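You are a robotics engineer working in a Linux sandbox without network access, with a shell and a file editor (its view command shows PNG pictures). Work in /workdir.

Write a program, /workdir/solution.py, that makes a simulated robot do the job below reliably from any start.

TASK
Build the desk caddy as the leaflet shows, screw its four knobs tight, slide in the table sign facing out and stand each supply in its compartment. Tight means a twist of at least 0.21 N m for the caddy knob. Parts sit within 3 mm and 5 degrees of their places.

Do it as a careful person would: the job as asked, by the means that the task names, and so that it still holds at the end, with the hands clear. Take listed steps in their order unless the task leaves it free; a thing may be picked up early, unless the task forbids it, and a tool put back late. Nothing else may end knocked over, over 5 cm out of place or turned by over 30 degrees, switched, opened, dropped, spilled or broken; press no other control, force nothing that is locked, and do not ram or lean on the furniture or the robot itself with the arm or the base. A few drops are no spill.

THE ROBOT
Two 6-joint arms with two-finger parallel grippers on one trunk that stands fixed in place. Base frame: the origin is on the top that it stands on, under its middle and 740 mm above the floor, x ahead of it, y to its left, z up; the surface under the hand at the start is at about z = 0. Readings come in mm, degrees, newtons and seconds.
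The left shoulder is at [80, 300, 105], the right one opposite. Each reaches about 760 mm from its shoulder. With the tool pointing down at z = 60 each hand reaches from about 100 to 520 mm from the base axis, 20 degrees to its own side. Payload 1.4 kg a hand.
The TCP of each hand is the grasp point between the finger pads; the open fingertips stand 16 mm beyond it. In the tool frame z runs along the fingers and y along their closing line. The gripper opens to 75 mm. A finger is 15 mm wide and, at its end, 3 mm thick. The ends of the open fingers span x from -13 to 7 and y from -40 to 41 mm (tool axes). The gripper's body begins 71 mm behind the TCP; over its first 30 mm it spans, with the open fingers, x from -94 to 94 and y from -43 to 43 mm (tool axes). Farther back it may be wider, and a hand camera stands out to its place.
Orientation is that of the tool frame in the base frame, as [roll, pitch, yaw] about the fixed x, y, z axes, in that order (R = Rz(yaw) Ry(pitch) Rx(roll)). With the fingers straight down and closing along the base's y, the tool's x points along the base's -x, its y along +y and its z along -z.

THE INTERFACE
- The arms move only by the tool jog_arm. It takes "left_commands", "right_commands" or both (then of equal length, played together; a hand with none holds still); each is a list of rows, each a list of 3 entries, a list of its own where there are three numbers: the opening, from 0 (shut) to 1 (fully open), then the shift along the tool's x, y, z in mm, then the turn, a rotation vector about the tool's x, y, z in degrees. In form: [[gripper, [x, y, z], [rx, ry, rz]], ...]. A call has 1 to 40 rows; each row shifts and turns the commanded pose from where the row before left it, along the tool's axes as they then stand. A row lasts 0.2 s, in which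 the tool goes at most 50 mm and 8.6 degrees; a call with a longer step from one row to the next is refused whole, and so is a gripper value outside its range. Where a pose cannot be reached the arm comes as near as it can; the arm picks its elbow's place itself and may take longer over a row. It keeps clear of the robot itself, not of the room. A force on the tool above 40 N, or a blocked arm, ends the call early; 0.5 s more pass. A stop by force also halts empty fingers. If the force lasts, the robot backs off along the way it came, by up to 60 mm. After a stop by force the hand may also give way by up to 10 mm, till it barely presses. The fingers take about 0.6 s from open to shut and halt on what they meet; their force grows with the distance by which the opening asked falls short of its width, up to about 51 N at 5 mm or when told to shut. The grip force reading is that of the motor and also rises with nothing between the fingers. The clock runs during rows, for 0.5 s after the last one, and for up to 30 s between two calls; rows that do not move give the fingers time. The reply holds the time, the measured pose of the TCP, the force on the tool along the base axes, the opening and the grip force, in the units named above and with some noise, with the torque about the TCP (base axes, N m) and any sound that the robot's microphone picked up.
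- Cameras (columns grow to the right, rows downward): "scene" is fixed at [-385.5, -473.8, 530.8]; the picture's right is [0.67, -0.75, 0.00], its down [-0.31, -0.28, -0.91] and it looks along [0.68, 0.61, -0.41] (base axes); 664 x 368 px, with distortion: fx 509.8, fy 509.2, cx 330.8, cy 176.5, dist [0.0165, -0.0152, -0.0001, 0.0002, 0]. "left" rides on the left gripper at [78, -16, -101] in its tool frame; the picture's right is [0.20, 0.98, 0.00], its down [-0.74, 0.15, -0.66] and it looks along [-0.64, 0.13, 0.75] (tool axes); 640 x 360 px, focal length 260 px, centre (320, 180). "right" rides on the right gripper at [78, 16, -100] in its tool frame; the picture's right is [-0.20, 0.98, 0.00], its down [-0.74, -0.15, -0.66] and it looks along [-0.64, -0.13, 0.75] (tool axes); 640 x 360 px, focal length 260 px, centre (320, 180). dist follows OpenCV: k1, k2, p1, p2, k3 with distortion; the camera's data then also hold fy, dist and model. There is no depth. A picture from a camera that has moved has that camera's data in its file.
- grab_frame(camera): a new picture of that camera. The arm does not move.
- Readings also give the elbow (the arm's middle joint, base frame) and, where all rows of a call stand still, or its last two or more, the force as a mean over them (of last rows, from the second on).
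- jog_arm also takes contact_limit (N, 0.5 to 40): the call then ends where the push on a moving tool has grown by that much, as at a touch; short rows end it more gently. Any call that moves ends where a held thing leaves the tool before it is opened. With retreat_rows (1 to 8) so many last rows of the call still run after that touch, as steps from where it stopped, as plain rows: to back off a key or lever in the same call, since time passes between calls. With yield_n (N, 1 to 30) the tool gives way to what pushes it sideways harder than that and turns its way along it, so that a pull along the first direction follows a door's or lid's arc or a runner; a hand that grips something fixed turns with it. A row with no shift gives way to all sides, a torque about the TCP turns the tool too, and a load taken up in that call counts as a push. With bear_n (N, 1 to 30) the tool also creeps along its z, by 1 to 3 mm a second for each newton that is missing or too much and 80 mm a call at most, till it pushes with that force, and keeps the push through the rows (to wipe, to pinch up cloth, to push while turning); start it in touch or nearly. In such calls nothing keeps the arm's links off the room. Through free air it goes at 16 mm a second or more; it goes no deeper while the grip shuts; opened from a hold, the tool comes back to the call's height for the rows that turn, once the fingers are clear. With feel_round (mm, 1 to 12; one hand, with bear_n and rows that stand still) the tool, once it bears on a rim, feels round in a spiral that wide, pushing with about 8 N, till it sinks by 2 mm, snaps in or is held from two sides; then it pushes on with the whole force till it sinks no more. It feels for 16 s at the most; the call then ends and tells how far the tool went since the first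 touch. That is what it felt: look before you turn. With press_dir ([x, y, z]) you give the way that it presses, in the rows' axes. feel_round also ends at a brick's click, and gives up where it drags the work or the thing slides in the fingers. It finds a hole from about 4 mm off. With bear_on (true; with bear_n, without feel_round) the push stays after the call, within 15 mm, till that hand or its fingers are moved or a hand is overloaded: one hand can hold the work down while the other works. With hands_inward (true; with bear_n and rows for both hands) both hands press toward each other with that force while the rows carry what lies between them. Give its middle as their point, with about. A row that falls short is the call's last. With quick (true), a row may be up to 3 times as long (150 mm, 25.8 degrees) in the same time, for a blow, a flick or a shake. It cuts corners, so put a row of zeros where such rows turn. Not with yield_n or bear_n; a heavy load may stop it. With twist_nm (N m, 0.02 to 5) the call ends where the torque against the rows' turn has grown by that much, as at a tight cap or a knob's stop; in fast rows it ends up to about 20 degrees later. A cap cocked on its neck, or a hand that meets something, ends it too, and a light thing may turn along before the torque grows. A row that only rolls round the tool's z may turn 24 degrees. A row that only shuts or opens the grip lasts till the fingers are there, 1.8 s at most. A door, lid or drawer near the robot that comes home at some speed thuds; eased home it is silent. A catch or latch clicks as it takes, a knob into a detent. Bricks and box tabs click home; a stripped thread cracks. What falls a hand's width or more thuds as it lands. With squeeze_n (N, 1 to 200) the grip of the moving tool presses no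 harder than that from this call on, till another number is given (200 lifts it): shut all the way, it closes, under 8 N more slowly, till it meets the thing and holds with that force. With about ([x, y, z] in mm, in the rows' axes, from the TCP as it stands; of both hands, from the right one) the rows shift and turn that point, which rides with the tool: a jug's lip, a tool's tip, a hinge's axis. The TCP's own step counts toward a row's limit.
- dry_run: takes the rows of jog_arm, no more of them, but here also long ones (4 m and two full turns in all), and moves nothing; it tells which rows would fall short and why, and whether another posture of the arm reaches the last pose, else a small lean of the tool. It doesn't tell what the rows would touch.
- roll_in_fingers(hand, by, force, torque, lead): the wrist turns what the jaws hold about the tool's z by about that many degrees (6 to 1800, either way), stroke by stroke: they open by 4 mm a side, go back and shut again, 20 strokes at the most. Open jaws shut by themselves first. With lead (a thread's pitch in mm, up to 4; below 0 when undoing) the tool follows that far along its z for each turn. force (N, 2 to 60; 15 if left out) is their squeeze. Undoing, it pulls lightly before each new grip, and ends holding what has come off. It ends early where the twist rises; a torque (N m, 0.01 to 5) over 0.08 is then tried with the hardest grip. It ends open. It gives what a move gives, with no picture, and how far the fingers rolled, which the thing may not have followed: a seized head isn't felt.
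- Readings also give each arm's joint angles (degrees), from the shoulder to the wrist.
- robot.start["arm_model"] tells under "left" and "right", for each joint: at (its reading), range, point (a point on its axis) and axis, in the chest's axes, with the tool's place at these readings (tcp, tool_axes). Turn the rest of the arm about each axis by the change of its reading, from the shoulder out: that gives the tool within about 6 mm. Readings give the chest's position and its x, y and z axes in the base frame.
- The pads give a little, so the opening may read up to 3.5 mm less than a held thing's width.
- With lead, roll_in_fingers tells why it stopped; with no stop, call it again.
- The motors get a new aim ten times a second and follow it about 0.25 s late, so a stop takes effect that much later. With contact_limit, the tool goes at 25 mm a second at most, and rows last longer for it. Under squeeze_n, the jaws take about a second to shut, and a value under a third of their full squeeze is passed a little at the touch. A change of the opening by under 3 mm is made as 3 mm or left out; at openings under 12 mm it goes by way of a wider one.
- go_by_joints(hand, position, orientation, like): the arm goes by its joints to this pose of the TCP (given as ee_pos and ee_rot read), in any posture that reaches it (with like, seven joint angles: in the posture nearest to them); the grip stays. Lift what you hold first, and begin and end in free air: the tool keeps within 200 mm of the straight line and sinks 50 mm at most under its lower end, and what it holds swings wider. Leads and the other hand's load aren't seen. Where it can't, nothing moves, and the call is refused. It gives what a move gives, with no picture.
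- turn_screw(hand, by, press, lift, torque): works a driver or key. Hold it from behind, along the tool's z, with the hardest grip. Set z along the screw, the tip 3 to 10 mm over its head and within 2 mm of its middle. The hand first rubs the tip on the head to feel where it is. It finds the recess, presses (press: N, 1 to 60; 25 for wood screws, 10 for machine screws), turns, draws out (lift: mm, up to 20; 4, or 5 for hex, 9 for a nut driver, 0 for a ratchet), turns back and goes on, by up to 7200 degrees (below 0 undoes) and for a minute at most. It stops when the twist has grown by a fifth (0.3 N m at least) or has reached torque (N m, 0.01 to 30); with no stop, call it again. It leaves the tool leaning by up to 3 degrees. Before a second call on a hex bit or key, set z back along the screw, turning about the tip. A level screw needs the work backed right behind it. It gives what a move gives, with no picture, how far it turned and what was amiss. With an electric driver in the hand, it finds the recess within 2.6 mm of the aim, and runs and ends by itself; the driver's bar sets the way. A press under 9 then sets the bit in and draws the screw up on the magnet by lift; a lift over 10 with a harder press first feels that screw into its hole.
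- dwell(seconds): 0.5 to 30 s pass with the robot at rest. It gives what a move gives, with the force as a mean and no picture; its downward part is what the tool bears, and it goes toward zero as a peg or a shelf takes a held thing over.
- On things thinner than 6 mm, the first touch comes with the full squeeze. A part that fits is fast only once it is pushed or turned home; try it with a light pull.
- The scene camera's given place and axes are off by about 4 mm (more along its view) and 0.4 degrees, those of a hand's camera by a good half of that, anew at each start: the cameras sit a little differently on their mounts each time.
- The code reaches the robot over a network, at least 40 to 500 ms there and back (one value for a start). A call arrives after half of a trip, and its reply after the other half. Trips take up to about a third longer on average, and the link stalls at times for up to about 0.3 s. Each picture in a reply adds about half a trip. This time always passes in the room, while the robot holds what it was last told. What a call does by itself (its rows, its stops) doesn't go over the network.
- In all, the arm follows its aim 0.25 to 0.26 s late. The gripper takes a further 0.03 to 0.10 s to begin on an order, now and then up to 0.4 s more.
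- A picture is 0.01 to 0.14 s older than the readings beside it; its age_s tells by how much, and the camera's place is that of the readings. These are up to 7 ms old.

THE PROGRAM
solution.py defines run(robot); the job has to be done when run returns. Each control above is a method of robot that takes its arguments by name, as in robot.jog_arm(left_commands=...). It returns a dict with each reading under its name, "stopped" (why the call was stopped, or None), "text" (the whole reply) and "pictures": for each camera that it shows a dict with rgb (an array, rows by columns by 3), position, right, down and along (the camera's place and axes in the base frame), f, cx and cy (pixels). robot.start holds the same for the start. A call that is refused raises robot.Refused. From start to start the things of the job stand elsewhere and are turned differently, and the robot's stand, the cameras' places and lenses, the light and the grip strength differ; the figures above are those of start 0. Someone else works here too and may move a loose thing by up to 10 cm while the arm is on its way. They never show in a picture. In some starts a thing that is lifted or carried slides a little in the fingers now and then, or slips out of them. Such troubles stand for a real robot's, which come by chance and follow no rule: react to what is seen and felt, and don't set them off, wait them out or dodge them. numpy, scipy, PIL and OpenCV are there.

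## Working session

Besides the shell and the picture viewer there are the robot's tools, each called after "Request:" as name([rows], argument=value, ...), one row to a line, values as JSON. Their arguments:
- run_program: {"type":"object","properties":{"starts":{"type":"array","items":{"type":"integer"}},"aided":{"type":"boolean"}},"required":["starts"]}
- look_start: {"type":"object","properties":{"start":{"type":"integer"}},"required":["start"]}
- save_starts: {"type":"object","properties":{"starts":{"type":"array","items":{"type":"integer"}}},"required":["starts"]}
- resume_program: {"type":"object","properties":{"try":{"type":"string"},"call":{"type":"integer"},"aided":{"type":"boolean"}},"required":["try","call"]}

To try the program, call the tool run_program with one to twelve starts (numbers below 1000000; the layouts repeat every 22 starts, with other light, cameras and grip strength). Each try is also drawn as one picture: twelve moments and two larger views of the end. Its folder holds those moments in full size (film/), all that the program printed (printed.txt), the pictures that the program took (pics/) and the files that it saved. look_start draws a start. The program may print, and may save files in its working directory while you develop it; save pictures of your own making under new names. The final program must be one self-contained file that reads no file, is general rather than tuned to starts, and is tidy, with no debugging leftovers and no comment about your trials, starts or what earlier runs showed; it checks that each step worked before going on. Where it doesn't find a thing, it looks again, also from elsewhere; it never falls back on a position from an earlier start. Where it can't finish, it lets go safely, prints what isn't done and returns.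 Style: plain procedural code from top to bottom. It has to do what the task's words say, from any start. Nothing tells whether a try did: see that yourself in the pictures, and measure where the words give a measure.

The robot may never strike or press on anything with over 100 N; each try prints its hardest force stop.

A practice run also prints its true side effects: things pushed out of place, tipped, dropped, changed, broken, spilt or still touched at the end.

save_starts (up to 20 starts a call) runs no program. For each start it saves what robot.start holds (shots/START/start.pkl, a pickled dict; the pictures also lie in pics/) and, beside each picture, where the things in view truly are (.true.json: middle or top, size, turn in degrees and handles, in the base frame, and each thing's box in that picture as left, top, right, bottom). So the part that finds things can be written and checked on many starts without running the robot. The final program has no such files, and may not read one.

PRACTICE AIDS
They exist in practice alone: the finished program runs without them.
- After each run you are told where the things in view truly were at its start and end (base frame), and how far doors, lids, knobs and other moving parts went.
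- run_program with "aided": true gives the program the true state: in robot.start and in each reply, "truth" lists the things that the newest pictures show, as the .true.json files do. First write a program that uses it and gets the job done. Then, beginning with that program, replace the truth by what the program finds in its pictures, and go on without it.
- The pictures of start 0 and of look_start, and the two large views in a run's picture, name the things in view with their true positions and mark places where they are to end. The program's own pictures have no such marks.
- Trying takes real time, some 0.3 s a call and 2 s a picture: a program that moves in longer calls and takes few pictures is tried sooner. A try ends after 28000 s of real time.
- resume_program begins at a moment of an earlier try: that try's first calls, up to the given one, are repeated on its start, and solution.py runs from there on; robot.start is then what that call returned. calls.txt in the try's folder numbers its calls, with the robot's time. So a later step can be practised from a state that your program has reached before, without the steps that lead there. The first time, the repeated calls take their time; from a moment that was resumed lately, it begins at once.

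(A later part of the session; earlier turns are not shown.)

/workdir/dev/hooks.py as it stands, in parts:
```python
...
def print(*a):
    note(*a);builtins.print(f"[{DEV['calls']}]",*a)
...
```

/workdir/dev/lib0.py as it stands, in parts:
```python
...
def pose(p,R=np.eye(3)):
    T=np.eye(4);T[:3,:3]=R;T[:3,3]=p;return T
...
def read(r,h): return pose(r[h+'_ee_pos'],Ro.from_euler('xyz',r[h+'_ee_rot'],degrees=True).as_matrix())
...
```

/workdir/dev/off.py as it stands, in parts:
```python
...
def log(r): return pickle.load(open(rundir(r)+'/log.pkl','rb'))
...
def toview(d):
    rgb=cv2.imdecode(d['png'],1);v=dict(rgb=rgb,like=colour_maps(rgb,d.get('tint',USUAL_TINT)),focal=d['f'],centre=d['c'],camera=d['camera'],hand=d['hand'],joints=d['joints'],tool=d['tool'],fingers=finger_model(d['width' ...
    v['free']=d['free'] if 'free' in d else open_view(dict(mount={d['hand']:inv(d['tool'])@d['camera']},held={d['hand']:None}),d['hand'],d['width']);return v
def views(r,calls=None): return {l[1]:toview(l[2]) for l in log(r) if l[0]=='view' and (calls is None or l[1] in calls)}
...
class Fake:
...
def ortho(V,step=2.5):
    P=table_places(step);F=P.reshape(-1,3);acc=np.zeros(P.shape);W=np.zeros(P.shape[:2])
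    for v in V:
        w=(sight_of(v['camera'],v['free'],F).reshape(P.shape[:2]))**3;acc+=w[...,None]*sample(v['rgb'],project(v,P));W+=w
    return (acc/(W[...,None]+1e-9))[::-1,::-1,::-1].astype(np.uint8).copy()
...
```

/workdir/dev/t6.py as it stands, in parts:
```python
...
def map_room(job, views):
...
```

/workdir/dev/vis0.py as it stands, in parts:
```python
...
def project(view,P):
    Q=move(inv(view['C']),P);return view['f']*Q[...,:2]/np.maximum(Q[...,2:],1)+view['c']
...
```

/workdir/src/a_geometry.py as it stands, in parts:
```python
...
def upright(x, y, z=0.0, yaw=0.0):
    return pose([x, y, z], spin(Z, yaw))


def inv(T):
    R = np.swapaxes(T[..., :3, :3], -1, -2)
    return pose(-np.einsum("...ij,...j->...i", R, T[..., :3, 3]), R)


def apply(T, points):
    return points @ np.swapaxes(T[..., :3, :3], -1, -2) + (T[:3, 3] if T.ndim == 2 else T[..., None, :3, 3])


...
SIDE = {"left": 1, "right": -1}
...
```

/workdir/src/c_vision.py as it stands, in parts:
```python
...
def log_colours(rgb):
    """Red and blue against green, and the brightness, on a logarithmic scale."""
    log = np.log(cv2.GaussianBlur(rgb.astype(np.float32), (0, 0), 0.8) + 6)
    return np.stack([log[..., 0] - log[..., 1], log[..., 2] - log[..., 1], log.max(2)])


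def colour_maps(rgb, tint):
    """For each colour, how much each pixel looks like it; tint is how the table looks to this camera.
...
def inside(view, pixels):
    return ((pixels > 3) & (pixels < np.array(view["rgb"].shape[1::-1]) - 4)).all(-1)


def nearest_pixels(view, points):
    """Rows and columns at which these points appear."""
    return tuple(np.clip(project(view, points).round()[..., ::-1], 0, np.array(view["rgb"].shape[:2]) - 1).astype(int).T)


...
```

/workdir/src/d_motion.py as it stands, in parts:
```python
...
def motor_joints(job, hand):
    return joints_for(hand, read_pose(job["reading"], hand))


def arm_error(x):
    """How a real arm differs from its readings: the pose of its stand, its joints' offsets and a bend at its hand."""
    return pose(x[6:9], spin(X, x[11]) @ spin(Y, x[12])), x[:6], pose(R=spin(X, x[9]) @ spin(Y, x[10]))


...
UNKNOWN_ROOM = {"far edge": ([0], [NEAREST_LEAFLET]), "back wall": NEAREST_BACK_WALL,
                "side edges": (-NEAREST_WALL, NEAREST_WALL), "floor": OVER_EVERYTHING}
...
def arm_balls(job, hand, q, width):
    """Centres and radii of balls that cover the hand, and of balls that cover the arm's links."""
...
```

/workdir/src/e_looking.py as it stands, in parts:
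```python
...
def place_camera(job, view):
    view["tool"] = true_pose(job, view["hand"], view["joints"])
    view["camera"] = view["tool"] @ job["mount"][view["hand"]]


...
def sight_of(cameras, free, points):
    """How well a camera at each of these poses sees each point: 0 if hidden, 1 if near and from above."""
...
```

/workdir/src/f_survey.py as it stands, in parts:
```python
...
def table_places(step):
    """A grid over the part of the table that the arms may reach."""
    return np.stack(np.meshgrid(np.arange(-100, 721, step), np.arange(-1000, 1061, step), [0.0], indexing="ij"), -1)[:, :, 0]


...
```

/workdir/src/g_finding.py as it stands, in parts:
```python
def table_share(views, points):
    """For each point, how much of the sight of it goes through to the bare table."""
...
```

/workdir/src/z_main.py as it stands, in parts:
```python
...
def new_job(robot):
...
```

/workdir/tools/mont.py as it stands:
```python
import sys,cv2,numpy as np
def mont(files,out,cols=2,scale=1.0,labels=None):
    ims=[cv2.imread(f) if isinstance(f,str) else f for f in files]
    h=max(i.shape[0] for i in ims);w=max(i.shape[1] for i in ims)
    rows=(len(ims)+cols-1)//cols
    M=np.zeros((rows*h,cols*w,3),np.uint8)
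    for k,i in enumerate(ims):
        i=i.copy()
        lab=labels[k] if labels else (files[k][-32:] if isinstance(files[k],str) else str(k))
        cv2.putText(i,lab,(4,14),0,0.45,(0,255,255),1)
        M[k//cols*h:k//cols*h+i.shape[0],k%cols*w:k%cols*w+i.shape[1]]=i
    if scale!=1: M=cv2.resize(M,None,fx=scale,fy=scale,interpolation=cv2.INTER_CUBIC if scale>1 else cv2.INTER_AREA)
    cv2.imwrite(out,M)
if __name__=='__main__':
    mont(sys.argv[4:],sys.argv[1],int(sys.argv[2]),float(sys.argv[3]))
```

```bash
cd /workdir && cat dev/map.py; cat dev/z9.py | head -40; ls runs/060_start535 runs/060_start535/film; sed -n 1,80p src/c_vision.py
```

```text
exec(open('/workdir/dev/off.py').read())
# map.py RUN ck,ck : top view of what is believed
def top(job,s=.8):
    im=np.full((int(900*s),int(1500*s),3),255,np.uint8);c=job['caddy']['pose'][1,3]
    px=lambda p:np.stack([(750-(p[...,1]-c))*s,(750-p[...,0])*s],-1).astype(np.int32)
    for p in px(job['clutter'].data): cv2.circle(im,tuple(map(int,p)),2,(170,170,170),-1)
    y,f=job['far edge'];cv2.polylines(im,[px(np.c_[f,y])],False,(0,0,255),1)
    for t in job['racks']+[t for t in job['things'] if t['state']=='loose']:
        P=px(apply(t['pose'],t['model']['points']));cv2.polylines(im,[cv2.convexHull(P)],True,(200,0,0) if 'name' in t else (0,100,180),1)
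        if 'name' in t: cv2.putText(im,t['name'][:10],tuple(map(int,P.mean(0)+[8,-8])),0,.4,(0,0,0),1)
    cv2.line(im,*[tuple(map(int,p)) for p in px(apply(job['caddy']['pose'],np.array([[-40,-60,0],[40,-60,0.]])))],(0,0,255),3)
    for h in SIDE: cv2.circle(im,tuple(map(int,px(arm_root(h)))),30,(0,150,0),1)
    return im[:,int(250*s):int(1250*s)]
if __name__=='__main__' and 'map.py' in sys.argv[0]:
    cv2.imwrite('/workdir/v/v2.png',np.hstack([top(ck(sys.argv[1],int(c))) for c in sys.argv[2].split(',')]))
exec(open('/workdir/dev/off.py').read())
import time
def relink2(job):
    relinked(job);job['caddy']['model']=joined([(BASE,np.eye(4))]+[(t['model'],t['seat']) for t in job['things'] if is_in(t)]);return job
if 'z9' in sys.argv[0]:
  for a in sys.argv[2:]:
    r,c=a.split(':');job=relink2(ck(r,int(c)));t=[t for t in job['things'] if t['name'].startswith(sys.argv[1]) and t['state']!='built'][0]
    print('---',a,job['caddy']['pose'][:2,3],yaw_of(job['caddy']['pose']),job['hands'],job['troubles'],t['pose'][:3,3])
    for hand in job['hands']:
        cost=strain_to_take(job,hand,t,t['grasps']);print(hand,'take',np.isfinite(cost).sum(),cost.min())
        s=strain_to_seat(job,hand,t,free_seats(job,t),t['grasps']);print(hand,'seat',np.isfinite(s).sum(),s.min(),'both',(s+cost).min())
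        for what,T in (('take',t['pose']@t['grasps']),('seat',(job['caddy']['pose']@free_seats(job,t)[:,None]@t['grasps']).reshape(-1,4,4))):
            q=joints_to_reach(job,hand,T);ok=(joint_room(q)>1)&(tilt_of(T)<(t['steepest'] if what=='seat' else 99))
            if ok.any():
                w=t['opening'] if what=='take' else t['thickness']+WAY_OUT
                j=supposing(job,t,margin=-3)[0] if what=='take' else job
                g=clearance(j,hand,q[ok],w)[0]
                for n in np.argsort(-g)[:3]: print('  ',what,round(g[n],1),q[ok][n],round(float(tilt_of(T[ok][n]))),gap_to_zones(hand,q[ok][n][None],w),gaps_by_term(j,hand,q[ok][n],w)[:3])
runs/060_start535:
calls.txt
film
film.png
log.pkl
notes.txt
pics
printed.txt
solution.py

runs/060_start535/film:
00_0s.png
01_23s.png
02_56s.png
03_82s.png
04_110s.png
05_142s.png
06_188s.png
07_239s.png
08_304s.png
09_376s.png
10_466s.png
11_549s.png
# ---------------------------------------------------------------- pictures

USUAL_TINT = np.array([-0.13, -0.11, 5.05])


def log_colours(rgb):
    """Red and blue against green, and the brightness, on a logarithmic scale."""
    log = np.log(cv2.GaussianBlur(rgb.astype(np.float32), (0, 0), 0.8) + 6)
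    return np.stack([log[..., 0] - log[..., 1], log[..., 2] - log[..., 1], log.max(2)])


def colour_maps(rgb, tint):
    """For each colour, how much each pixel looks like it; tint is how the table looks to this camera.

    A burnt-out pixel looks paler than it is and counts for each colour that it may have.
    """
    a, b, light = log_colours(rgb) - np.float32(tint - USUAL_TINT * [1, 1, 0])[:, None, None]
    table = (np.hypot(a - USUAL_TINT[0], b - USUAL_TINT[1]) < 0.05) & (light > -0.7)
    if table.mean() > 0.03:
        light = light - np.median(light[table])
    like = np.zeros((OTHER + 1,) + a.shape, np.float16)
    like[TABLE] = band(a, -0.3, -0.22, -0.08, -0.03) * band(b, -0.36, -0.26, -0.03, 0.05) * ramp(light, -1.1, -0.8)
    like[WOOD] = band(a, 0.0, 0.07, 0.22, 0.32) * band(b, -0.75, -0.55, -0.2, -0.12) * ramp(light, -1.0, -0.7)
    like[BROWN] = band(a, 0.1, 0.22, 0.5, 0.62) * band(b, -0.95, -0.8, -0.24, -0.15)
    like[RED] = ramp(a, 0.45, 0.65) * ramp(b + 0.6 * a, -0.1, 0.15)
    like[YELLOW] = band(a, -0.1, 0.0, 0.32, 0.42) * ramp(b, -0.62, -0.85)
    like[GREEN] = ramp(a, -0.25, -0.42) * ramp(b, -0.25, -0.42)
    like[BLUE] = ramp(b, 0.15, 0.35) * ramp(a, 0.02, -0.1)
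    like[TEAL] = ramp(a, -0.28, -0.42) * band(b, -0.28, -0.18, 0.1, 0.2)
    like[WHITE] = band(a, -0.08, -0.04, 0.05, 0.09) * band(b, -0.2, -0.14, 0.06, 0.12) * ramp(light, -0.6, -0.35)
    like[ORANGE] = np.maximum(ramp(a, 0.4, 0.52) * ramp(b + 0.6 * a, -0.15, -0.35),
                              ramp(a, 0.28, 0.36) * band(b, -0.8, -0.65, -0.25, -0.18) * ramp(light, 0.22, 0.32))
    like[PURPLE] = ramp(a, 0.08, 0.2) * ramp(b, 0.2, 0.35)
    like[BLACK] = band(b, -0.32, -0.22, 0.12, 0.2) * np.maximum(band(a, -0.14, -0.07, 0.1, 0.18) * ramp(light, -0.45, -0.75),
                                                                band(a, -0.28, -0.2, 0.16, 0.24) * ramp(light, -1.05, -1.3))
    burnt = ramp(rgb.astype(np.float32), 244, 252)
    like[TABLE] = np.maximum(like[TABLE], burnt[..., 1] * band(a, -0.22, -0.15, -0.04, -0.015) * band(b, -0.26, -0.18, 0, 0.05))
    for colour, share, palest in ((WOOD, 0.8, -0.1), (BROWN, 0.6, -0.2), (ORANGE, 0.6, -0.25), (YELLOW, 0.6, -0.45)):
        like[colour] = np.maximum(like[colour], share * burnt[..., 0] * ramp(b, palest, palest - 0.07))
    return like


def project(view, points):
    local = apply(inv(view["camera"]), points)
    return view["focal"] * local[..., :2] / np.maximum(local[..., 2:], 1) + view["centre"]


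def rays(view, pixels):
    flat = (pixels - view["centre"]) / view["focal"]
    return np.concatenate([flat, np.ones(pixels.shape[:-1] + (1,))], -1) @ view["camera"][:3, :3].T


def inside(view, pixels):
    return ((pixels > 3) & (pixels < np.array(view["rgb"].shape[1::-1]) - 4)).all(-1)


def nearest_pixels(view, points):
    """Rows and columns at which these points appear."""
    return tuple(np.clip(project(view, points).round()[..., ::-1], 0, np.array(view["rgb"].shape[:2]) - 1).astype(int).T)


def sample(image, pixels):
    image, pixels = np.asarray(image, np.float32), pixels.astype(np.float32)
    return cv2.remap(image, pixels[..., 0], pixels[..., 1], cv2.INTER_LINEAR, borderMode=cv2.BORDER_REPLICATE)


# ---------------------------------------------------------------- fitting shapes to pictures

def cast(bodies, eye, directions):
    """The nearest hit along each ray: how far along, on which body, and its colour."""
    count = len(directions)
    far, who, colour = np.full(count, 1e9), np.full(count, -1), np.full(count, -1)
    for n, body in enumerate(bodies):
        model, start = body["model"], apply(inv(body["pose"]), eye)
        d = directions @ body["pose"][:3, :3]
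        d = np.where(np.abs(d) < 1e-9, 1e-9, d)
        enter = np.full((count, len(model["low"])), -1e9)
        leave = -enter
        for i in range(3):
            u, v = np.outer(1 / d[:, i], model["low"][:, i] - start[i]), np.outer(1 / d[:, i], model["high"][:, i] - start[i])
```

```bash
cd /workdir && cat dev/off.py; cat > dev/z30.py <<'E'
exec(open('/workdir/dev/off.py').read())
import pickle
LOG=pickle.load(open('/workdir/runs/060_start535/log.pkl','rb'))
for e in LOG:
    if e[0]=='call' and e[4].get('stopped'):
        r=e[4];print(e[1],r['left_ee_pos'],r['left_ee_rot'],r['left_joint angles'],r['left_elbow'],r['left_wrist_force'])
E
python3 dev/z30.py; python3 - <<'E'
exec(open('/workdir/dev/off.py').read())
import glob,pickle,os
for d in sorted(glob.glob('/workdir/runs/0[56]*')):
    c=sorted(glob.glob(d+'/ck_*.pkl'),key=lambda f:int(f.split('_')[-1][:-4]))
    if c:
        j=pickle.load(open(c[0],'rb'));s=int(d.split('start')[1])
        print(s%22,os.path.basename(d),j.get('side edges'),j.get('back wall'))
E
```

```text
import glob,sys,pickle
sys.path.insert(0,'/workdir/tools')
from mont import mont
for f in sorted(glob.glob('/workdir/src/*.py')): exec(compile(open(f).read(),f,'exec'))
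np.set_printoptions(precision=2,suppress=True,linewidth=190)
def note(*a): print(*[round(float(x),2) if isinstance(x,(float,np.floating)) else x for x in a])
def checkpoint(*a): pass
def rundir(r): return sorted(glob.glob(f'/workdir/runs/{r}*'))[0]
def log(r): return pickle.load(open(rundir(r)+'/log.pkl','rb'))
def ck(r,c): return pickle.load(open(rundir(r)+f'/ck_{c}.pkl','rb'))
def toview(d):
    rgb=cv2.imdecode(d['png'],1);v=dict(rgb=rgb,like=colour_maps(rgb,d.get('tint',USUAL_TINT)),focal=d['f'],centre=d['c'],camera=d['camera'],hand=d['hand'],joints=d['joints'],tool=d['tool'],fingers=finger_model(d['width']),things=d['things'],width=d['width'])
    v['free']=d['free'] if 'free' in d else open_view(dict(mount={d['hand']:inv(d['tool'])@d['camera']},held={d['hand']:None}),d['hand'],d['width']);return v
def views(r,calls=None): return {l[1]:toview(l[2]) for l in log(r) if l[0]=='view' and (calls is None or l[1] in calls)}
def draw(view,bodies=(),s=2,crop=None,gamma=.8):
    im=cv2.resize(np.clip(255*(view['rgb']/255)**gamma,0,255).astype(np.uint8)[...,::-1],None,fx=s,fy=s,interpolation=cv2.INTER_CUBIC)
    for n,b in enumerate(bodies):
        E=visible_edges(view,[b]+[c for c in bodies if c is not b]) if len(b['model']['points']) else None
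        for p,N in zip((project(view,apply(b['pose'],E['points']))+.5)*s-.5,E['normals']):
            t=np.array([N[1],-N[0]])*s*.4;cv2.line(im,tuple(np.round((p-t)*8).astype(int)),tuple(np.round((p+t)*8).astype(int)),(255,0,255),1,cv2.LINE_AA,3)
    im=im[::-1,::-1].copy()
    if crop: x,y,a,b=crop;im=im[max(0,int((y-b)*s)):int((y+b)*s),max(0,int((x-a)*s)):int((x+a)*s)].copy()
    return im
def classes(view):
    pal=np.array([[120,160,120],[120,190,230],[30,70,140],[0,0,255],[0,255,255],[0,255,0],[255,0,0],[200,200,0],[255,255,255],[0,140,255],[255,0,160],[60,60,60],[0,0,0]],float)
    M=view['like'].astype(float);return (pal[M.argmax(0)]*M.max(0)[...,None]).astype(np.uint8)[::-1,::-1].copy()
class Fake:
    def __init__(s,n): s.start=pickle.load(open(f'/workdir/shots/{n}/start.pkl','rb'))
def pfit(builder,p0,cases,rounds=4,prior=2.0,leeway=(3,3,3,2,2,2)):
    """cases: [view,pose,other bodies]; fits the builder's parameters and every pose"""
    from scipy.spatial import cKDTree
    p=np.array(p0,float);n=len(p)
    for it in range(rounds):
        M=builder(*p);P=[builder(*(p+.1*e)) for e in np.eye(n)];H=np.eye(n)/prior**2;g=(np.array(p0)-p)/prior**2;res=[]
        for c in cases:
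            v=c[0];b=dict(model=M,pose=c[1]);B=[b]+c[2];fit(v,B,leeway,stages=ROUGH_TO_FINE[(0 if it==0 else 3):]);c[1]=b['pose']
            E=visible_edges(v,B);px=project(v,apply(b['pose'],E['points']));sh,cl=match_by_contrast(v,px,E,2.5 if it<rounds-2 else 1.5)
            w=cl/(1+(sh/.7)**2);J=[]
            def allpts(m):
                eye=apply(inv(b['pose']),v['camera'][:3,3]);pts=[m['points']];ds=[m['directions']]
                for x,y,r,z0,z1,_ in m['cylinders']:
                    dx,dy=eye[:2]-(x,y)
                    if np.hypot(dx,dy)>1.2*r and z1-z0>=2:
                        hs=spaced(z0,z1,m['step'])[:,None]*[0,0,1]
                        for a in np.arctan2(dy,dx)+np.arccos(r/np.hypot(dx,dy))*np.array([1,-1]): pts.append([x+r*np.cos(a),y+r*np.sin(a),0]+hs);ds.append(np.tile([0,0,1.],(len(hs),1)))
                return np.vstack(pts),np.vstack(ds)
            A,D=allpts(M);d0=D[cKDTree(A).query(E['points'])[1]]
            for m in P:
                A2,D2=allpts(m);k=cKDTree(np.c_[A2,10*D2]).query(np.c_[E['points'],10*d0])[1];dl=A2[k]-E['points'];dl-=(dl*(d0+D2[k])/2).sum(1)[:,None]*(d0+D2[k])/2;dl[np.linalg.norm(dl,axis=1)>.3]=0
                J.append(((project(v,apply(b['pose'],E['points']+dl))-px)*E['normals']).sum(1)/.1)
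            for e in np.eye(6): J.append(((project(v,apply(nudge(b['pose'],.01*e),E['points']))-px)*E['normals']).sum(1)/.01)
            J=np.array(J).T;A_=J.T@(J*w[:,None])*4;A_[n:,n:]+=np.diag(1/np.square(leeway));b_=J.T@(w*sh)*4
            K=A_[:n,n:]@np.linalg.inv(A_[n:,n:]);H+=A_[:n,:n]-K@A_[n:,:n];g+=b_[:n]-K@b_[n:];res.append(np.sqrt((w*sh**2).sum()/w.sum()))
        p=p+np.linalg.solve(H,g);print(p,'sd',np.sqrt(np.diag(np.linalg.inv(H))),'rms',np.mean(res).round(2))
    return p
def th(v,n): return next(t for t in v['things'] if t['name']==n)
def fing(v): return dict(model=v['fingers'],pose=v['tool'])
import json
def old_survey(r):
    job=pickle.load(open(sorted(glob.glob(rundir(r)+'/ck_*.pkl'))[0],'rb'));V=[]
    for c,v in views(r).items():
        if v['width']<5 and v['joints'][3]<100 and v['hand'] in (job['hands'] if len(job['hands'])==2 else ['left']): v['call']=c;place_camera(job,v);V.append(v)
    job['tint']={}
    for h in {v['hand'] for v in V}: measure_tint(job,[v for v in V if v['hand']==h])
    return job,V
def true_things(n):
    out={}
    for f in glob.glob(f'/workdir/shots/{n}/**/*.true.json',recursive=True):
        d=json.load(open(f))
        for t in (d if isinstance(d,list) else d['things']): out[t['name'],tuple(np.round(t['centre']))]=t
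    return list(out.values())
def ortho(V,step=2.5):
    P=table_places(step);F=P.reshape(-1,3);acc=np.zeros(P.shape);W=np.zeros(P.shape[:2])
    for v in V:
        w=(sight_of(v['camera'],v['free'],F).reshape(P.shape[:2]))**3;acc+=w[...,None]*sample(v['rgb'],project(v,P));W+=w
    return (acc/(W[...,None]+1e-9))[::-1,::-1,::-1].astype(np.uint8).copy()
def run_truth(r):
    out={}
    for l in log(r):
        if l[0]=='call':
            for t in l[4].get('truth') or []: out[t['name'],tuple(np.round(t['centre']))]=t
    return list(out.values())
def report(job,tr):
    pairs=[]
    for t in job['things']:
        key=t['name'].split()[0].replace('caddy','base');c=[u for u in tr if key in u['name'] and (key!='glue' or t['name'] in u['name'])]
        if t['state']=='lost': print('  LOST',t['name'],[u['centre'] for u in c]);continue
        if not c: print('  ?',t['name'],t['pose'][:2,3]);continue
        pairs.append((t,min(c,key=lambda u:np.linalg.norm(t['pose'][:2,3]-u['centre'][:2]))))
    A=np.array([t['pose'][:3,3] for t,u in pairs]);B=np.array([u['centre'] for t,u in pairs])
    x=least_squares(lambda x:(apply(upright(x[0],x[1],0,x[2]),A)-B)[:,:2].ravel(),[0,0,0.],loss='cauchy',f_scale=4).x;D=np.linalg.norm((apply(upright(x[0],x[1],0,x[2]),A)-B)[:,:2],axis=1);print('  frame',x,'median',np.median(D).round(1))
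    for (t,u),d in zip(pairs,D):
        a=wrap(yaw_of(t['pose'])+x[2]-u['yaw'],360 if len(t['signs'])>1 else 180) if has_heading(t) else 0
        if d>10 or abs(a)>8: print('  OFF',t['name'],t['pose'][:2,3],u['centre'],round(d),round(a),t['signs'])
def relinked(job):
    for t in job['things'][1:]: t.update({a:b for a,b in [k for k in KINDS if k['name']==t['name']][0].items() if a!='signs'})
    return job
def last_ck(r,call):
    return relinked(ck(r,max(c for c in (int(f.split('_')[-1][:-4]) for f in glob.glob(rundir(r)+'/ck_*.pkl')) if c<=call)))
def gaps_by_term(job,hand,q,width):
    q=q[None];(c,r),(L,lr)=arm_balls(job,hand,q,width);out=[]
    for nm,C,R in (('hand',c,r),('link',L,lr)):
        for t in standing_things(job)+job['racks']:
            g=[gap_to_thing(t,C[:,i:i+1],R[i:i+1])[0] for i in range(len(R))];out.append((min(g),nm,int(np.argmin(g)),t.get('name','rack')))
        out+=[(gap_to_room(job,C,R)[0],nm,'room'),(gap_to_balls(C,R,MAST_BALLS[:,:3],MAST_BALLS[:,3])[0],nm,'mast')]
        for k,(a,b) in enumerate(arm_balls(job,other(hand),PARKED,75)): out.append((gap_to_balls(C,R,a,b)[0],nm,'parked',k))
    out+=[(gap_to_balls(c,r,COLUMN_BALLS[:,:3],COLUMN_BALLS[:,3])[0],'column'),(gap_to_balls(c,r,L[:,:5],lr[:5])[0],'self')]
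    return [(round(float(o[0]),1),)+o[1:] for o in sorted(out,key=lambda o:o[0])[:5]]
119 [209.0, 589.0, 215.9] [-164.0, 25.2, -90.2] [-68.4, -3.5, 0.0, 89.7, 64.7, 83.9, 19.3] [62.0, 304.0, 369.0] [-1.1, -1.5, -0.9]
235 [228.8, 532.6, 185.9] [-161.5, 24.2, -142.2] [-65.7, 0.2, 0.0, 91.8, 75.2, 62.5, -28.7] [69.0, 319.0, 369.0] [2.0, -0.6, 0.0]
351 [385.7, 588.6, 214.9] [-160.2, 19.2, -70.9] [-43.4, 20.3, 0.0, 62.3, 71.3, 98.3, 60.4] [141.1, 377.1, 352.9] [-1.3, -3.1, -1.6]
0 050_start374 (np.float64(-1000.0), np.float64(1010.0)) 715.0
3 050_start377 (np.float64(-1000.0), np.float64(1000.0)) 715.0
5 050_start379 (np.float64(-1000.0), np.float64(800.0)) 715.0
13 050_start387 (np.float64(-1000.0), np.float64(800.0)) 715.0
15 050_start389 (np.float64(-1000.0), np.float64(790.0)) 715.0
16 050_start390 (np.float64(-1000.0), np.float64(740.0)) 715.0
18 050_start392 (np.float64(-1000.0), np.float64(1060.0)) 715.0
19 050_start393 (np.float64(-1000.0), np.float64(1010.0)) 715.0
1 051_start397 (np.float64(-1000.0), np.float64(590.0)) 715.0
2 051_start398 (np.float64(-1000.0), np.float64(590.0)) 715.0
3 051_start399 (np.float64(-1000.0), np.float64(1060.0)) 715.0
9 051_start405 (np.float64(-1000.0), np.float64(1060.0)) 715.0
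13 051_start409 (np.float64(-1000.0), np.float64(800.0)) 715.0
16 051_start412 (np.float64(-1000.0), np.float64(750.0)) 715.0
18 051_start414 (np.float64(-1000.0), np.float64(1060.0)) 715.0
0 055_start418 (np.float64(-1000.0), np.float64(990.0)) 690.0
1 055_start419 (np.float64(-1000.0), np.float64(590.0)) 690.0
2 055_start420 (np.float64(-1000.0), np.float64(590.0)) 690.0
16 055_start434 (np.float64(-1000.0), np.float64(750.0)) 690.0
18 055_start436 (np.float64(-1000.0), np.float64(1060.0)) 640.0
20 055_start438 (np.float64(-1000.0), np.float64(640.0)) 640.0
18 055_start458 (np.float64(-1000.0), np.float64(1060.0)) 640.0
20 055_start460 (np.float64(-1000.0), np.float64(640.0)) 640.0
1 056_start463 (np.float64(-1000.0), np.float64(590.0)) 700.0
3 056_start465 (np.float64(-1000.0), np.float64(1000.0)) 700.0
5 056_start467 (np.float64(-1000.0), np.float64(790.0)) 690.0
9 056_start471 (np.float64(-1000.0), np.float64(1060.0)) 700.0
12 056_start474 (np.float64(-1000.0), np.float64(690.0)) 690.0
16 056_start478 (np.float64(-1000.0), np.float64(750.0)) 690.0
18 056_start480 (np.float64(-1000.0), np.float64(1060.0)) 650.0
20 056_start482 (np.float64(-870.0), np.float64(650.0)) 640.0
9 057_start471 (np.float64(-1000.0), np.float64(1060.0)) 690.0
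20 057_start482 (np.float64(-1000.0), np.float64(640.0)) 640.0
0 057_start484 (np.float64(-1000.0), np.float64(1000.0)) 690.0
2 057_start486 (np.float64(-1000.0), np.float64(590.0)) 690.0
4 057_start488 (np.float64(-1000.0), np.float64(800.0)) 690.0
6 057_start490 (np.float64(-1000.0), np.float64(890.0)) 690.0
8 057_start492 (np.float64(-1000.0), np.float64(690.0)) 700.0
11 057_start495 (np.float64(-1000.0), np.float64(990.0)) 700.0
12 058_start496 (np.float64(-1000.0), np.float64(690.0)) 700.0
13 058_start497 (np.float64(-1000.0), np.float64(800.0)) 690.0
14 058_start498 (np.float64(-1000.0), np.float64(630.0)) 700.0
15 058_start499 (np.float64(-1000.0), np.float64(790.0)) 690.0
16 058_start500 (np.float64(-1000.0), np.float64(740.0)) 690.0
17 058_start501 (np.float64(-1000.0), np.float64(790.0)) 690.0
20 058_start504 (np.float64(-1000.0), np.float64(640.0)) 640.0
11 058_start517 (np.float64(-1000.0), np.float64(990.0)) 700.0
7 060_start557 (np.float64(-1000.0), np.float64(640.0)) 700.0
```

```bash
cd /workdir && cat > dev/z30.py <<'E'
exec(open('/workdir/dev/off.py').read())
r='060_start535'
LOG=log(r)
class R: start=LOG[0][1]
job=new_job(R)
x=np.array([0.63,0.96,-0.11,1.93,3.25,-0.48,7.43,-5.5,-3.25,-0.31,-0.22,-0.21,0.55,0.25,-2.55,-1.32,-3.04,-6.58,-1.06,-0.57,0.39,-0.02,-0.06,-0.84])
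job['error']=dict(left=arm_error(np.r_[x[:11], x[22:24]]), right=arm_error(x[11:24]))
V=[v for c,v in views(r,range(0,119)).items() if v['width']<5]
for h in SIDE:
    v=[v for v in V if v['hand']==h][-1];job['mount'][h]=inv(v['tool'])@v['camera']
tints={l[2]['hand']:l[2]['tint'] for l in LOG if l[0]=='view' and l[1]<119};print(tints)
for v in V: place_camera(job,v);v['like']=colour_maps(v['rgb'],tints[v['hand']])
job['caddy'].update(pose=upright(260,-130,0,-90),state='loose');job.update(UNKNOWN_ROOM)
map_room(job,V);print(job['side edges'],job['back wall'])
for e in LOG:
    if e[0]=='call' and e[4].get('stopped'):
        job['reading']=e[4];q=motor_joints(job,'left');(c,rr),(L,lr)=arm_balls(job,'left',q[None],0);print(e[1],(c[0,:,1]+rr).max(),(c[0,:,1]+rr).argmax(),len(rr),(L[0,:,1]+lr).max())
P=table_places(10);s=table_share(V,P.reshape(-1,3)).reshape(P.shape[:2]);o=ortho(V,5)
S=cv2.resize((s[::-1,::-1]*255).astype(np.uint8),o.shape[1::-1],interpolation=cv2.INTER_NEAREST)
cv2.imwrite('v/v1.png',cv2.resize(np.vstack([o,cv2.cvtColor(S,cv2.COLOR_GRAY2BGR)]),None,fx=3,fy=3,interpolation=cv2.INTER_NEAREST))
xs,ys=P[:,0,0],P[0,:,1];sb=s>0.85*np.percentile(s,90);print(np.percentile(s,90));print(np.c_[ys,sb[xs<400].mean(0)][ys>560].T)
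E
python3 dev/z30.py
```

```text
{'left': array([-0.08, -0.15,  5.29], dtype=float32), 'right': array([-0.15, -0.09,  5.2 ], dtype=float32)}
(np.float64(-1000.0), np.float64(1060.0)) 690.0
119 650.6808179625073 16 43 649.3544224470011
235 606.4215892349124 35 43 650.6984585655321
351 650.6856834214415 33 43 633.829779091307
0.999999998579829
[[ 570.    580.    590.    600.    610.    620.    630.    640.    650.    660.    670.    680.    690.    700.    710.    720.    730.    740.    750.    760.    770.    780.    790.
   800.    810.    820.    830.    840.    850.    860.    870.    880.    890.    900.    910.    920.    930.    940.    950.    960.    970.    980.    990.   1000.   1010.   1020.
  1030.   1040.   1050.   1060.  ]
 [   1.      1.      1.      1.      1.      1.      1.      1.      0.      0.      0.      0.      0.      0.      0.      0.      0.      0.      0.      0.      0.      0.      0.
     0.      0.      0.      0.02    0.02    0.      0.02    0.08    0.12    0.12    0.14    0.16    0.18    0.16    0.14    0.14    0.16    0.18    0.22    0.22    0.22    0.22    0.24
     0.24    0.24    0.24    0.34]]
```

View /workdir/v/v1.png

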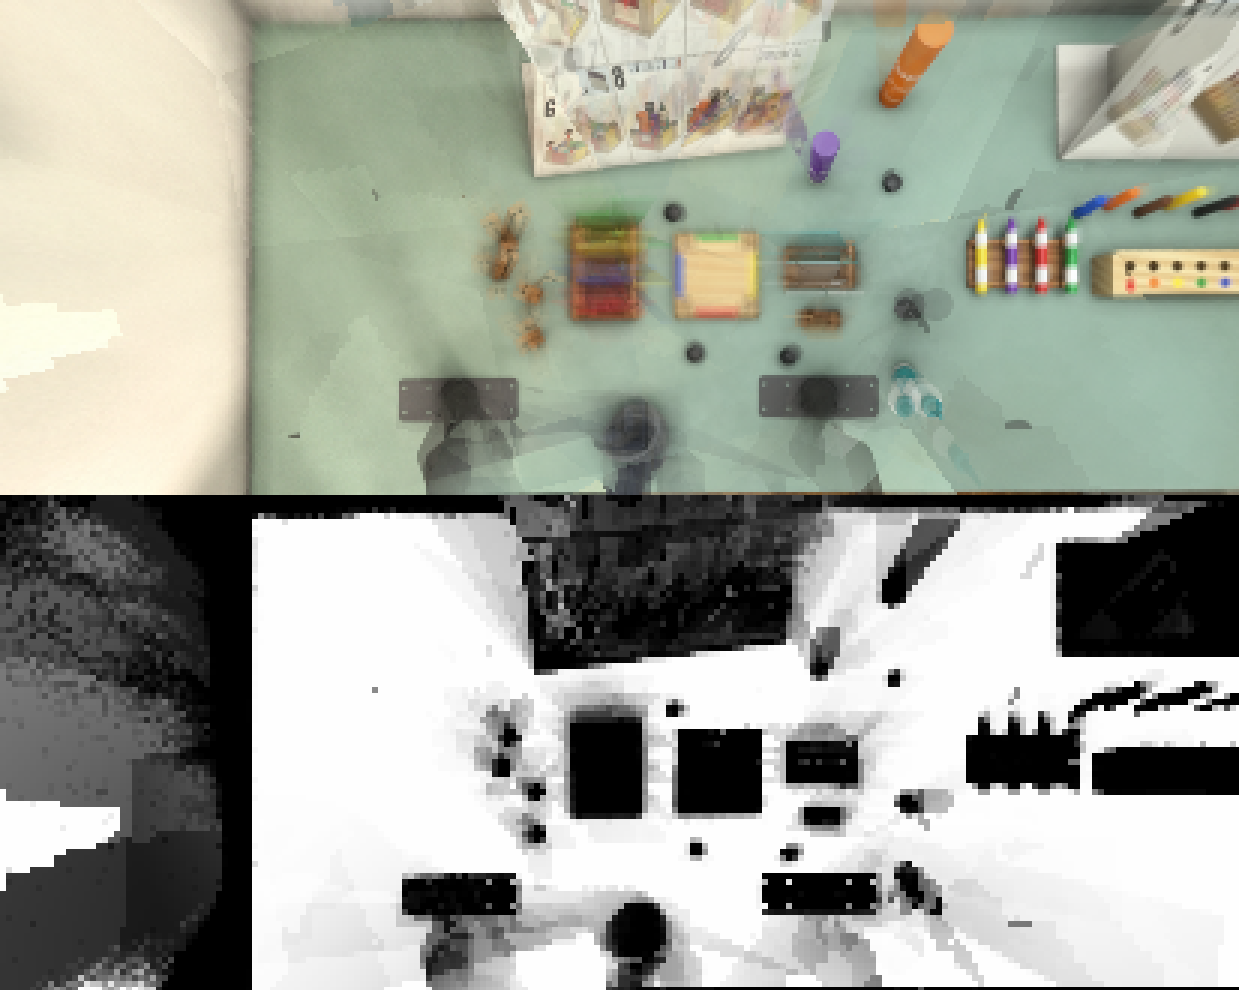

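```bash
cd /workdir && ls runs/*/log.pkl | wc -l; cat > dev/z31.py <<'E'
exec(open('/workdir/dev/off.py').read())
import os
def survey_views(d):
    c=sorted(glob.glob(d+'/ck_*.pkl'),key=lambda f:int(f.split('_')[-1][:-4]))
    if not c: return None,None
    job=pickle.load(open(c[0],'rb'));n=int(c[0].split('_')[-1][:-4])
    if n>330 or 'mount' not in job or 'side edges' not in job: return None,None
    V=[]
    for l in pickle.load(open(d+'/log.pkl','rb')):
        if l[0]=='view' and l[1]<=n and l[2]['width']<5 and l[2]['hand'] in job['hands']:
            l[2]['tint']=job['tint'][l[2]['hand']];v=toview(l[2]);place_camera(job,v);V.append(v)
    return job,V
if 'z31' in sys.argv[0]:
  for d in sorted(glob.glob('/workdir/runs/0[3456]*'))[int(sys.argv[1])::2]:
    if not os.path.exists(d+'/log.pkl'): continue
    try: job,V=survey_views(d)
    except Exception as e: continue
    if not V: continue
    s=int(d.split('start')[1].split('_')[0]);P=table_places(20).reshape(-1,3);P=P[(P[:,0]<400)&(np.abs(P[:,1])<560)];out=[]
    for h in job['hands']:
        c=np.vstack([v['rgb'][nearest_pixels(v,P[sight_of(v['camera'],v['free'],P)>.1])] for v in V if v['hand']==h])
        out+=[job['tint'][h],round((c[:,1]>248).mean(),2),round((c[:,:2]>248).all(1).mean(),2)]
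    print(s%22,os.path.basename(d),*out,flush=True)
E
(python3 dev/z31.py 0 > /tmp/a0 & python3 dev/z31.py 1 > /tmp/a1; wait); cat /tmp/a0 /tmp/a1 | wc -l;  cat /tmp/a0 /tmp/a1 | grep -v -E "\] 0.0[0-2]? 0.0[0-1]? \[.*\] 0.0[0-2]? 0.0[0-1]?$" | sort -k2
```

```text
43
1
```

```bash
cd /workdir && cat /tmp/a0 /tmp/a1; ls -la runs/*/log.pkl | awk '{print $5,$9}' | tail -45; ls shots | head -50 | tr '\n' ' '; df -h . | tail -1
```

```text
7 060_start557 [-0.08 -0.15  5.09] 0.0 0.0 [-0.13 -0.08  5.07] 0.0 0.0
17427307 runs/006_start0/log.pkl
12539639 runs/007_start0/log.pkl
484018 runs/008_start1/log.pkl
27869116 runs/009_start13/log.pkl
27869036 runs/009_start5/log.pkl
13934220 runs/009_start6/log.pkl
8439489 runs/010_start0/log.pkl
6706420 runs/011_start0/log.pkl
7065825 runs/012_start0/log.pkl
9729325 runs/013_start0/log.pkl
7503694 runs/014_start0/log.pkl
4132112 runs/015_start0/log.pkl
5308248 runs/016_start0/log.pkl
21337297 runs/017_start0/log.pkl
17748793 runs/018_start0/log.pkl
5047522 runs/019_start0/log.pkl
2870920 runs/020_start0/log.pkl
4792366 runs/021_start0/log.pkl
1336785 runs/022_start0/log.pkl
26506070 runs/023_start0/log.pkl
5719901 runs/024_start0/log.pkl
11770739 runs/025_start1/log.pkl
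11172143 runs/025_start17/log.pkl
14681605 runs/025_start18/log.pkl
12477301 runs/025_start3/log.pkl
11261039 runs/025_start8/log.pkl
8517001 runs/025_start9/log.pkl
2041023 runs/026_start0/log.pkl
34446775 runs/030_start0/log.pkl
10617853 runs/032_start116/log.pkl
3077985 runs/033_start0/log.pkl
28453590 runs/034_start111/log.pkl
4308304 runs/035_start0/log.pkl
33660386 runs/037_start225/log.pkl
31767346 runs/037_start237/log.pkl
4337471 runs/043_start0/log.pkl
7858644 runs/046_start347/log.pkl
16643684 runs/047_start347/log.pkl
1074 runs/052_start18/log.pkl
4496 runs/053_start18/log.pkl
8435 runs/054_start18/log.pkl
82028926 runs/060_start535/log.pkl
104532909 runs/060_start557/log.pkl
0 1 10 11 12 13 14 15 16 17 18 19 2 20 21 22 225 23 237 267 269 271 272 281 282 283 284 3 30 4 44 5 52 6 7 8 9 /dev/vda        252G  6.2G   76G   8% /
```

```bash
cd /workdir && cat > dev/z32.py <<'E'
exec(open('/workdir/dev/off.py').read())
import os
rows=[]
for n in sorted(int(s) for s in os.listdir('/workdir/shots')):
    try: st=Fake(n).start
    except Exception as e: continue
    for h in SIDE:
        p=st['pictures'][h];cam=pose(p['position'],np.array([p['right'],p['down'],p['along']]).T)
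        v=dict(rgb=p['rgb'],camera=cam,focal=p['f'],centre=np.array([p['cx'],p['cy']]))
        P=table_places(10).reshape(-1,3);P=P[(P[:,0]<400)&(P[:,0]>130)&(np.abs(P[:,1])<560)];P=P[inside(v,project(v,P))&(apply(inv(cam),P)[:,2]>20)]
        f=log_colours(v['rgb'])[:,*nearest_pixels(v,P)];t=np.median(f[:,f[2]>np.median(f[2])-.4],1);c=v['rgb'][nearest_pixels(v,P)]
        rows.append((n,n%22,h,t,round((c[:,1]>248).mean(),3),round((c[:,:2]>248).all(1).mean(),3),round((v['rgb'][...,:2]>248).all(-1).mean(),3)))
for r in sorted(rows,key=lambda r:-r[3][2])[:int(sys.argv[1])]: print(*r)
print(len(rows),np.percentile([r[3] for r in rows],[0,5,50,95,100],axis=0))
E
python3 dev/z32.py 14
```

```text
18 18 left [-0.1  -0.12  5.29] 0.0 0.0 0.047
19 19 right [-0.13 -0.1   5.26] 0.0 0.0 0.068
7 7 right [-0.15 -0.08  5.19] 0.0 0.0 0.002
10 10 right [-0.07 -0.15  5.17] 0.0 0.0 0.001
18 18 right [-0.18 -0.06  5.17] 0.0 0.0 0.003
13 13 right [-0.09 -0.12  5.16] 0.019 0.019 0.005
12 12 right [-0.15 -0.09  5.15] 0.004 0.004 0.0
271 7 right [-0.11 -0.11  5.14] 0.0 0.0 0.0
14 14 left [-0.12 -0.09  5.12] 0.0 0.0 0.0
1 1 right [-0.1  -0.14  5.12] 0.0 0.0 0.002
30 8 left [-0.11 -0.17  5.11] 0.0 0.0 0.014
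30 8 right [-0.11 -0.14  5.1 ] 0.0 0.0 0.0
284 20 right [-0.11 -0.09  5.09] 0.0 0.0 0.0
225 5 right [-0.12 -0.1   5.08] 0.0 0.0 0.0
74 [[-0.19 -0.21  4.65]
 [-0.18 -0.18  4.8 ]
 [-0.12 -0.13  4.98]
 [-0.07 -0.06  5.17]
 [ 0.01 -0.03  5.29]]
```

Request:
save_starts(starts=[1001,1002,1003,1004,1005,1006,1007,1008,1009,1010,1011,1012,1013,1014,1015,1016,1017,1018,1019,535])

```text
shots/1001: start.pkl, pics/000_scene.true.json, pics/000_right.true.json, pics/000_left.true.json
shots/1002: start.pkl, pics/000_scene.true.json, pics/000_right.true.json, pics/000_left.true.json
shots/1003: start.pkl, pics/000_scene.true.json, pics/000_right.true.json, pics/000_left.true.json
shots/1004: start.pkl, pics/000_scene.true.json, pics/000_right.true.json, pics/000_left.true.json
shots/1005: start.pkl, pics/000_scene.true.json, pics/000_right.true.json, pics/000_left.true.json
shots/1006: start.pkl, pics/000_scene.true.json, pics/000_right.true.json, pics/000_left.true.json
shots/1007: start.pkl, pics/000_scene.true.json, pics/000_right.true.json, pics/000_left.true.json
shots/1008: start.pkl, pics/000_scene.true.json, pics/000_right.true.json, pics/000_left.true.json
shots/1009: start.pkl, pics/000_scene.true.json, pics/000_right.true.json, pics/000_left.true.json
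shots/1010: start.pkl, pics/000_scene.true.json, pics/000_right.true.json, pics/000_left.true.json
shots/1011: start.pkl, pics/000_scene.true.json, pics/000_right.true.json, pics/000_left.true.json
shots/1012: start.pkl, pics/000_scene.true.json, pics/000_right.true.json, pics/000_left.true.json
shots/1013: start.pkl, pics/000_scene.true.json, pics/000_right.true.json, pics/000_left.true.json
shots/1014: start.pkl, pics/000_scene.true.json, pics/000_right.true.json, pics/000_left.true.json
shots/1015: start.pkl, pics/000_scene.true.json, pics/000_right.true.json, pics/000_left.true.json
shots/1016: start.pkl, pics/000_scene.true.json, pics/000_right.true.json, pics/000_left.true.json
shots/1017: start.pkl, pics/000_scene.true.json, pics/000_right.true.json, pics/000_left.true.json
shots/1018: start.pkl, pics/000_scene.true.json, pics/000_right.true.json, pics/000_left.true.json
shots/1019: start.pkl, pics/000_scene.true.json, pics/000_right.true.json, pics/000_left.true.json
shots/535: start.pkl, pics/000_scene.true.json, pics/000_right.true.json, pics/000_left.true.json
```

Request:
save_starts(starts=[1020,1021,1022,1023,1024,1025,1026,1027,1028,1029,1030,1031,1032,1033,1034,1035,1036,1037,1038,1039])

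```text
shots/1020: start.pkl, pics/000_scene.true.json, pics/000_right.true.json, pics/000_left.true.json
shots/1021: start.pkl, pics/000_scene.true.json, pics/000_right.true.json, pics/000_left.true.json
shots/1022: start.pkl, pics/000_scene.true.json, pics/000_right.true.json, pics/000_left.true.json
shots/1023: start.pkl, pics/000_scene.true.json, pics/000_right.true.json, pics/000_left.true.json
shots/1024: start.pkl, pics/000_scene.true.json, pics/000_right.true.json, pics/000_left.true.json
shots/1025: start.pkl, pics/000_scene.true.json, pics/000_right.true.json, pics/000_left.true.json
shots/1026: start.pkl, pics/000_scene.true.json, pics/000_right.true.json, pics/000_left.true.json
shots/1027: start.pkl, pics/000_scene.true.json, pics/000_right.true.json, pics/000_left.true.json
shots/1028: start.pkl, pics/000_scene.true.json, pics/000_right.true.json, pics/000_left.true.json
shots/1029: start.pkl, pics/000_scene.true.json, pics/000_right.true.json, pics/000_left.true.json
shots/1030: start.pkl, pics/000_scene.true.json, pics/000_right.true.json, pics/000_left.true.json
shots/1031: start.pkl, pics/000_scene.true.json, pics/000_right.true.json, pics/000_left.true.json
shots/1032: start.pkl, pics/000_scene.true.json, pics/000_right.true.json, pics/000_left.true.json
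shots/1033: start.pkl, pics/000_scene.true.json, pics/000_right.true.json, pics/000_left.true.json
shots/1034: start.pkl, pics/000_scene.true.json, pics/000_right.true.json, pics/000_left.true.json
shots/1035: start.pkl, pics/000_scene.true.json, pics/000_right.true.json, pics/000_left.true.json
shots/1036: start.pkl, pics/000_scene.true.json, pics/000_right.true.json, pics/000_left.true.json
shots/1037: start.pkl, pics/000_scene.true.json, pics/000_right.true.json, pics/000_left.true.json
shots/1038: start.pkl, pics/000_scene.true.json, pics/000_right.true.json, pics/000_left.true.json
shots/1039: start.pkl, pics/000_scene.true.json, pics/000_right.true.json, pics/000_left.true.json
```

Request:
save_starts(starts=[1040,1041,1042,1043,1044,1045,1046,1047,1048,1049,1050,1051,1052,1053,1054,1055,1056,1057,1058,1059])

```text
shots/1040: start.pkl, pics/000_scene.true.json, pics/000_right.true.json, pics/000_left.true.json
shots/1041: start.pkl, pics/000_scene.true.json, pics/000_right.true.json, pics/000_left.true.json
shots/1042: start.pkl, pics/000_scene.true.json, pics/000_right.true.json, pics/000_left.true.json
shots/1043: start.pkl, pics/000_scene.true.json, pics/000_right.true.json, pics/000_left.true.json
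shots/1044: start.pkl, pics/000_scene.true.json, pics/000_right.true.json, pics/000_left.true.json
shots/1045: start.pkl, pics/000_scene.true.json, pics/000_right.true.json, pics/000_left.true.json
shots/1046: start.pkl, pics/000_scene.true.json, pics/000_right.true.json, pics/000_left.true.json
shots/1047: start.pkl, pics/000_scene.true.json, pics/000_right.true.json, pics/000_left.true.json
shots/1048: start.pkl, pics/000_scene.true.json, pics/000_right.true.json, pics/000_left.true.json
shots/1049: start.pkl, pics/000_scene.true.json, pics/000_right.true.json, pics/000_left.true.json
shots/1050: start.pkl, pics/000_scene.true.json, pics/000_right.true.json, pics/000_left.true.json
shots/1051: start.pkl, pics/000_scene.true.json, pics/000_right.true.json, pics/000_left.true.json
shots/1052: start.pkl, pics/000_scene.true.json, pics/000_right.true.json, pics/000_left.true.json
shots/1053: start.pkl, pics/000_scene.true.json, pics/000_right.true.json, pics/000_left.true.json
shots/1054: start.pkl, pics/000_scene.true.json, pics/000_right.true.json, pics/000_left.true.json
shots/1055: start.pkl, pics/000_scene.true.json, pics/000_right.true.json, pics/000_left.true.json
shots/1056: start.pkl, pics/000_scene.true.json, pics/000_right.true.json, pics/000_left.true.json
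shots/1057: start.pkl, pics/000_scene.true.json, pics/000_right.true.json, pics/000_left.true.json
shots/1058: start.pkl, pics/000_scene.true.json, pics/000_right.true.json, pics/000_left.true.json
shots/1059: start.pkl, pics/000_scene.true.json, pics/000_right.true.json, pics/000_left.true.json
```

```bash
cd /workdir && python3 dev/z32.py 16
```

```text
18 18 left [-0.1  -0.12  5.29] 0.0 0.0 0.047
535 7 left [-0.08 -0.17  5.27] 0.0 0.0 0.113
19 19 right [-0.13 -0.1   5.26] 0.0 0.0 0.068
1057 1 left [-0.11 -0.13  5.26] 0.0 0.0 0.019
1024 12 right [-0.08 -0.15  5.24] 0.014 0.014 0.012
1017 5 right [-0.1  -0.1   5.23] 0.042 0.042 0.012
1001 11 right [-0.15 -0.05  5.22] 0.0 0.0 0.003
1054 20 right [-0.13 -0.13  5.21] 0.0 0.0 0.001
535 7 right [-0.15 -0.09  5.2 ] 0.0 0.0 0.0
7 7 right [-0.15 -0.08  5.19] 0.0 0.0 0.002
1006 16 right [-0.15 -0.12  5.18] 0.007 0.007 0.012
1007 17 right [-0.14 -0.1   5.18] 0.038 0.03 0.008
10 10 right [-0.07 -0.15  5.17] 0.0 0.0 0.001
18 18 right [-0.18 -0.06  5.17] 0.0 0.0 0.003
1032 20 right [-0.11 -0.14  5.17] 0.0 0.0 0.002
13 13 right [-0.09 -0.12  5.16] 0.019 0.019 0.005
194 [[-0.22 -0.21  4.65]
 [-0.17 -0.19  4.79]
 [-0.11 -0.13  4.99]
 [-0.07 -0.06  5.18]
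 [ 0.01 -0.02  5.29]]
```

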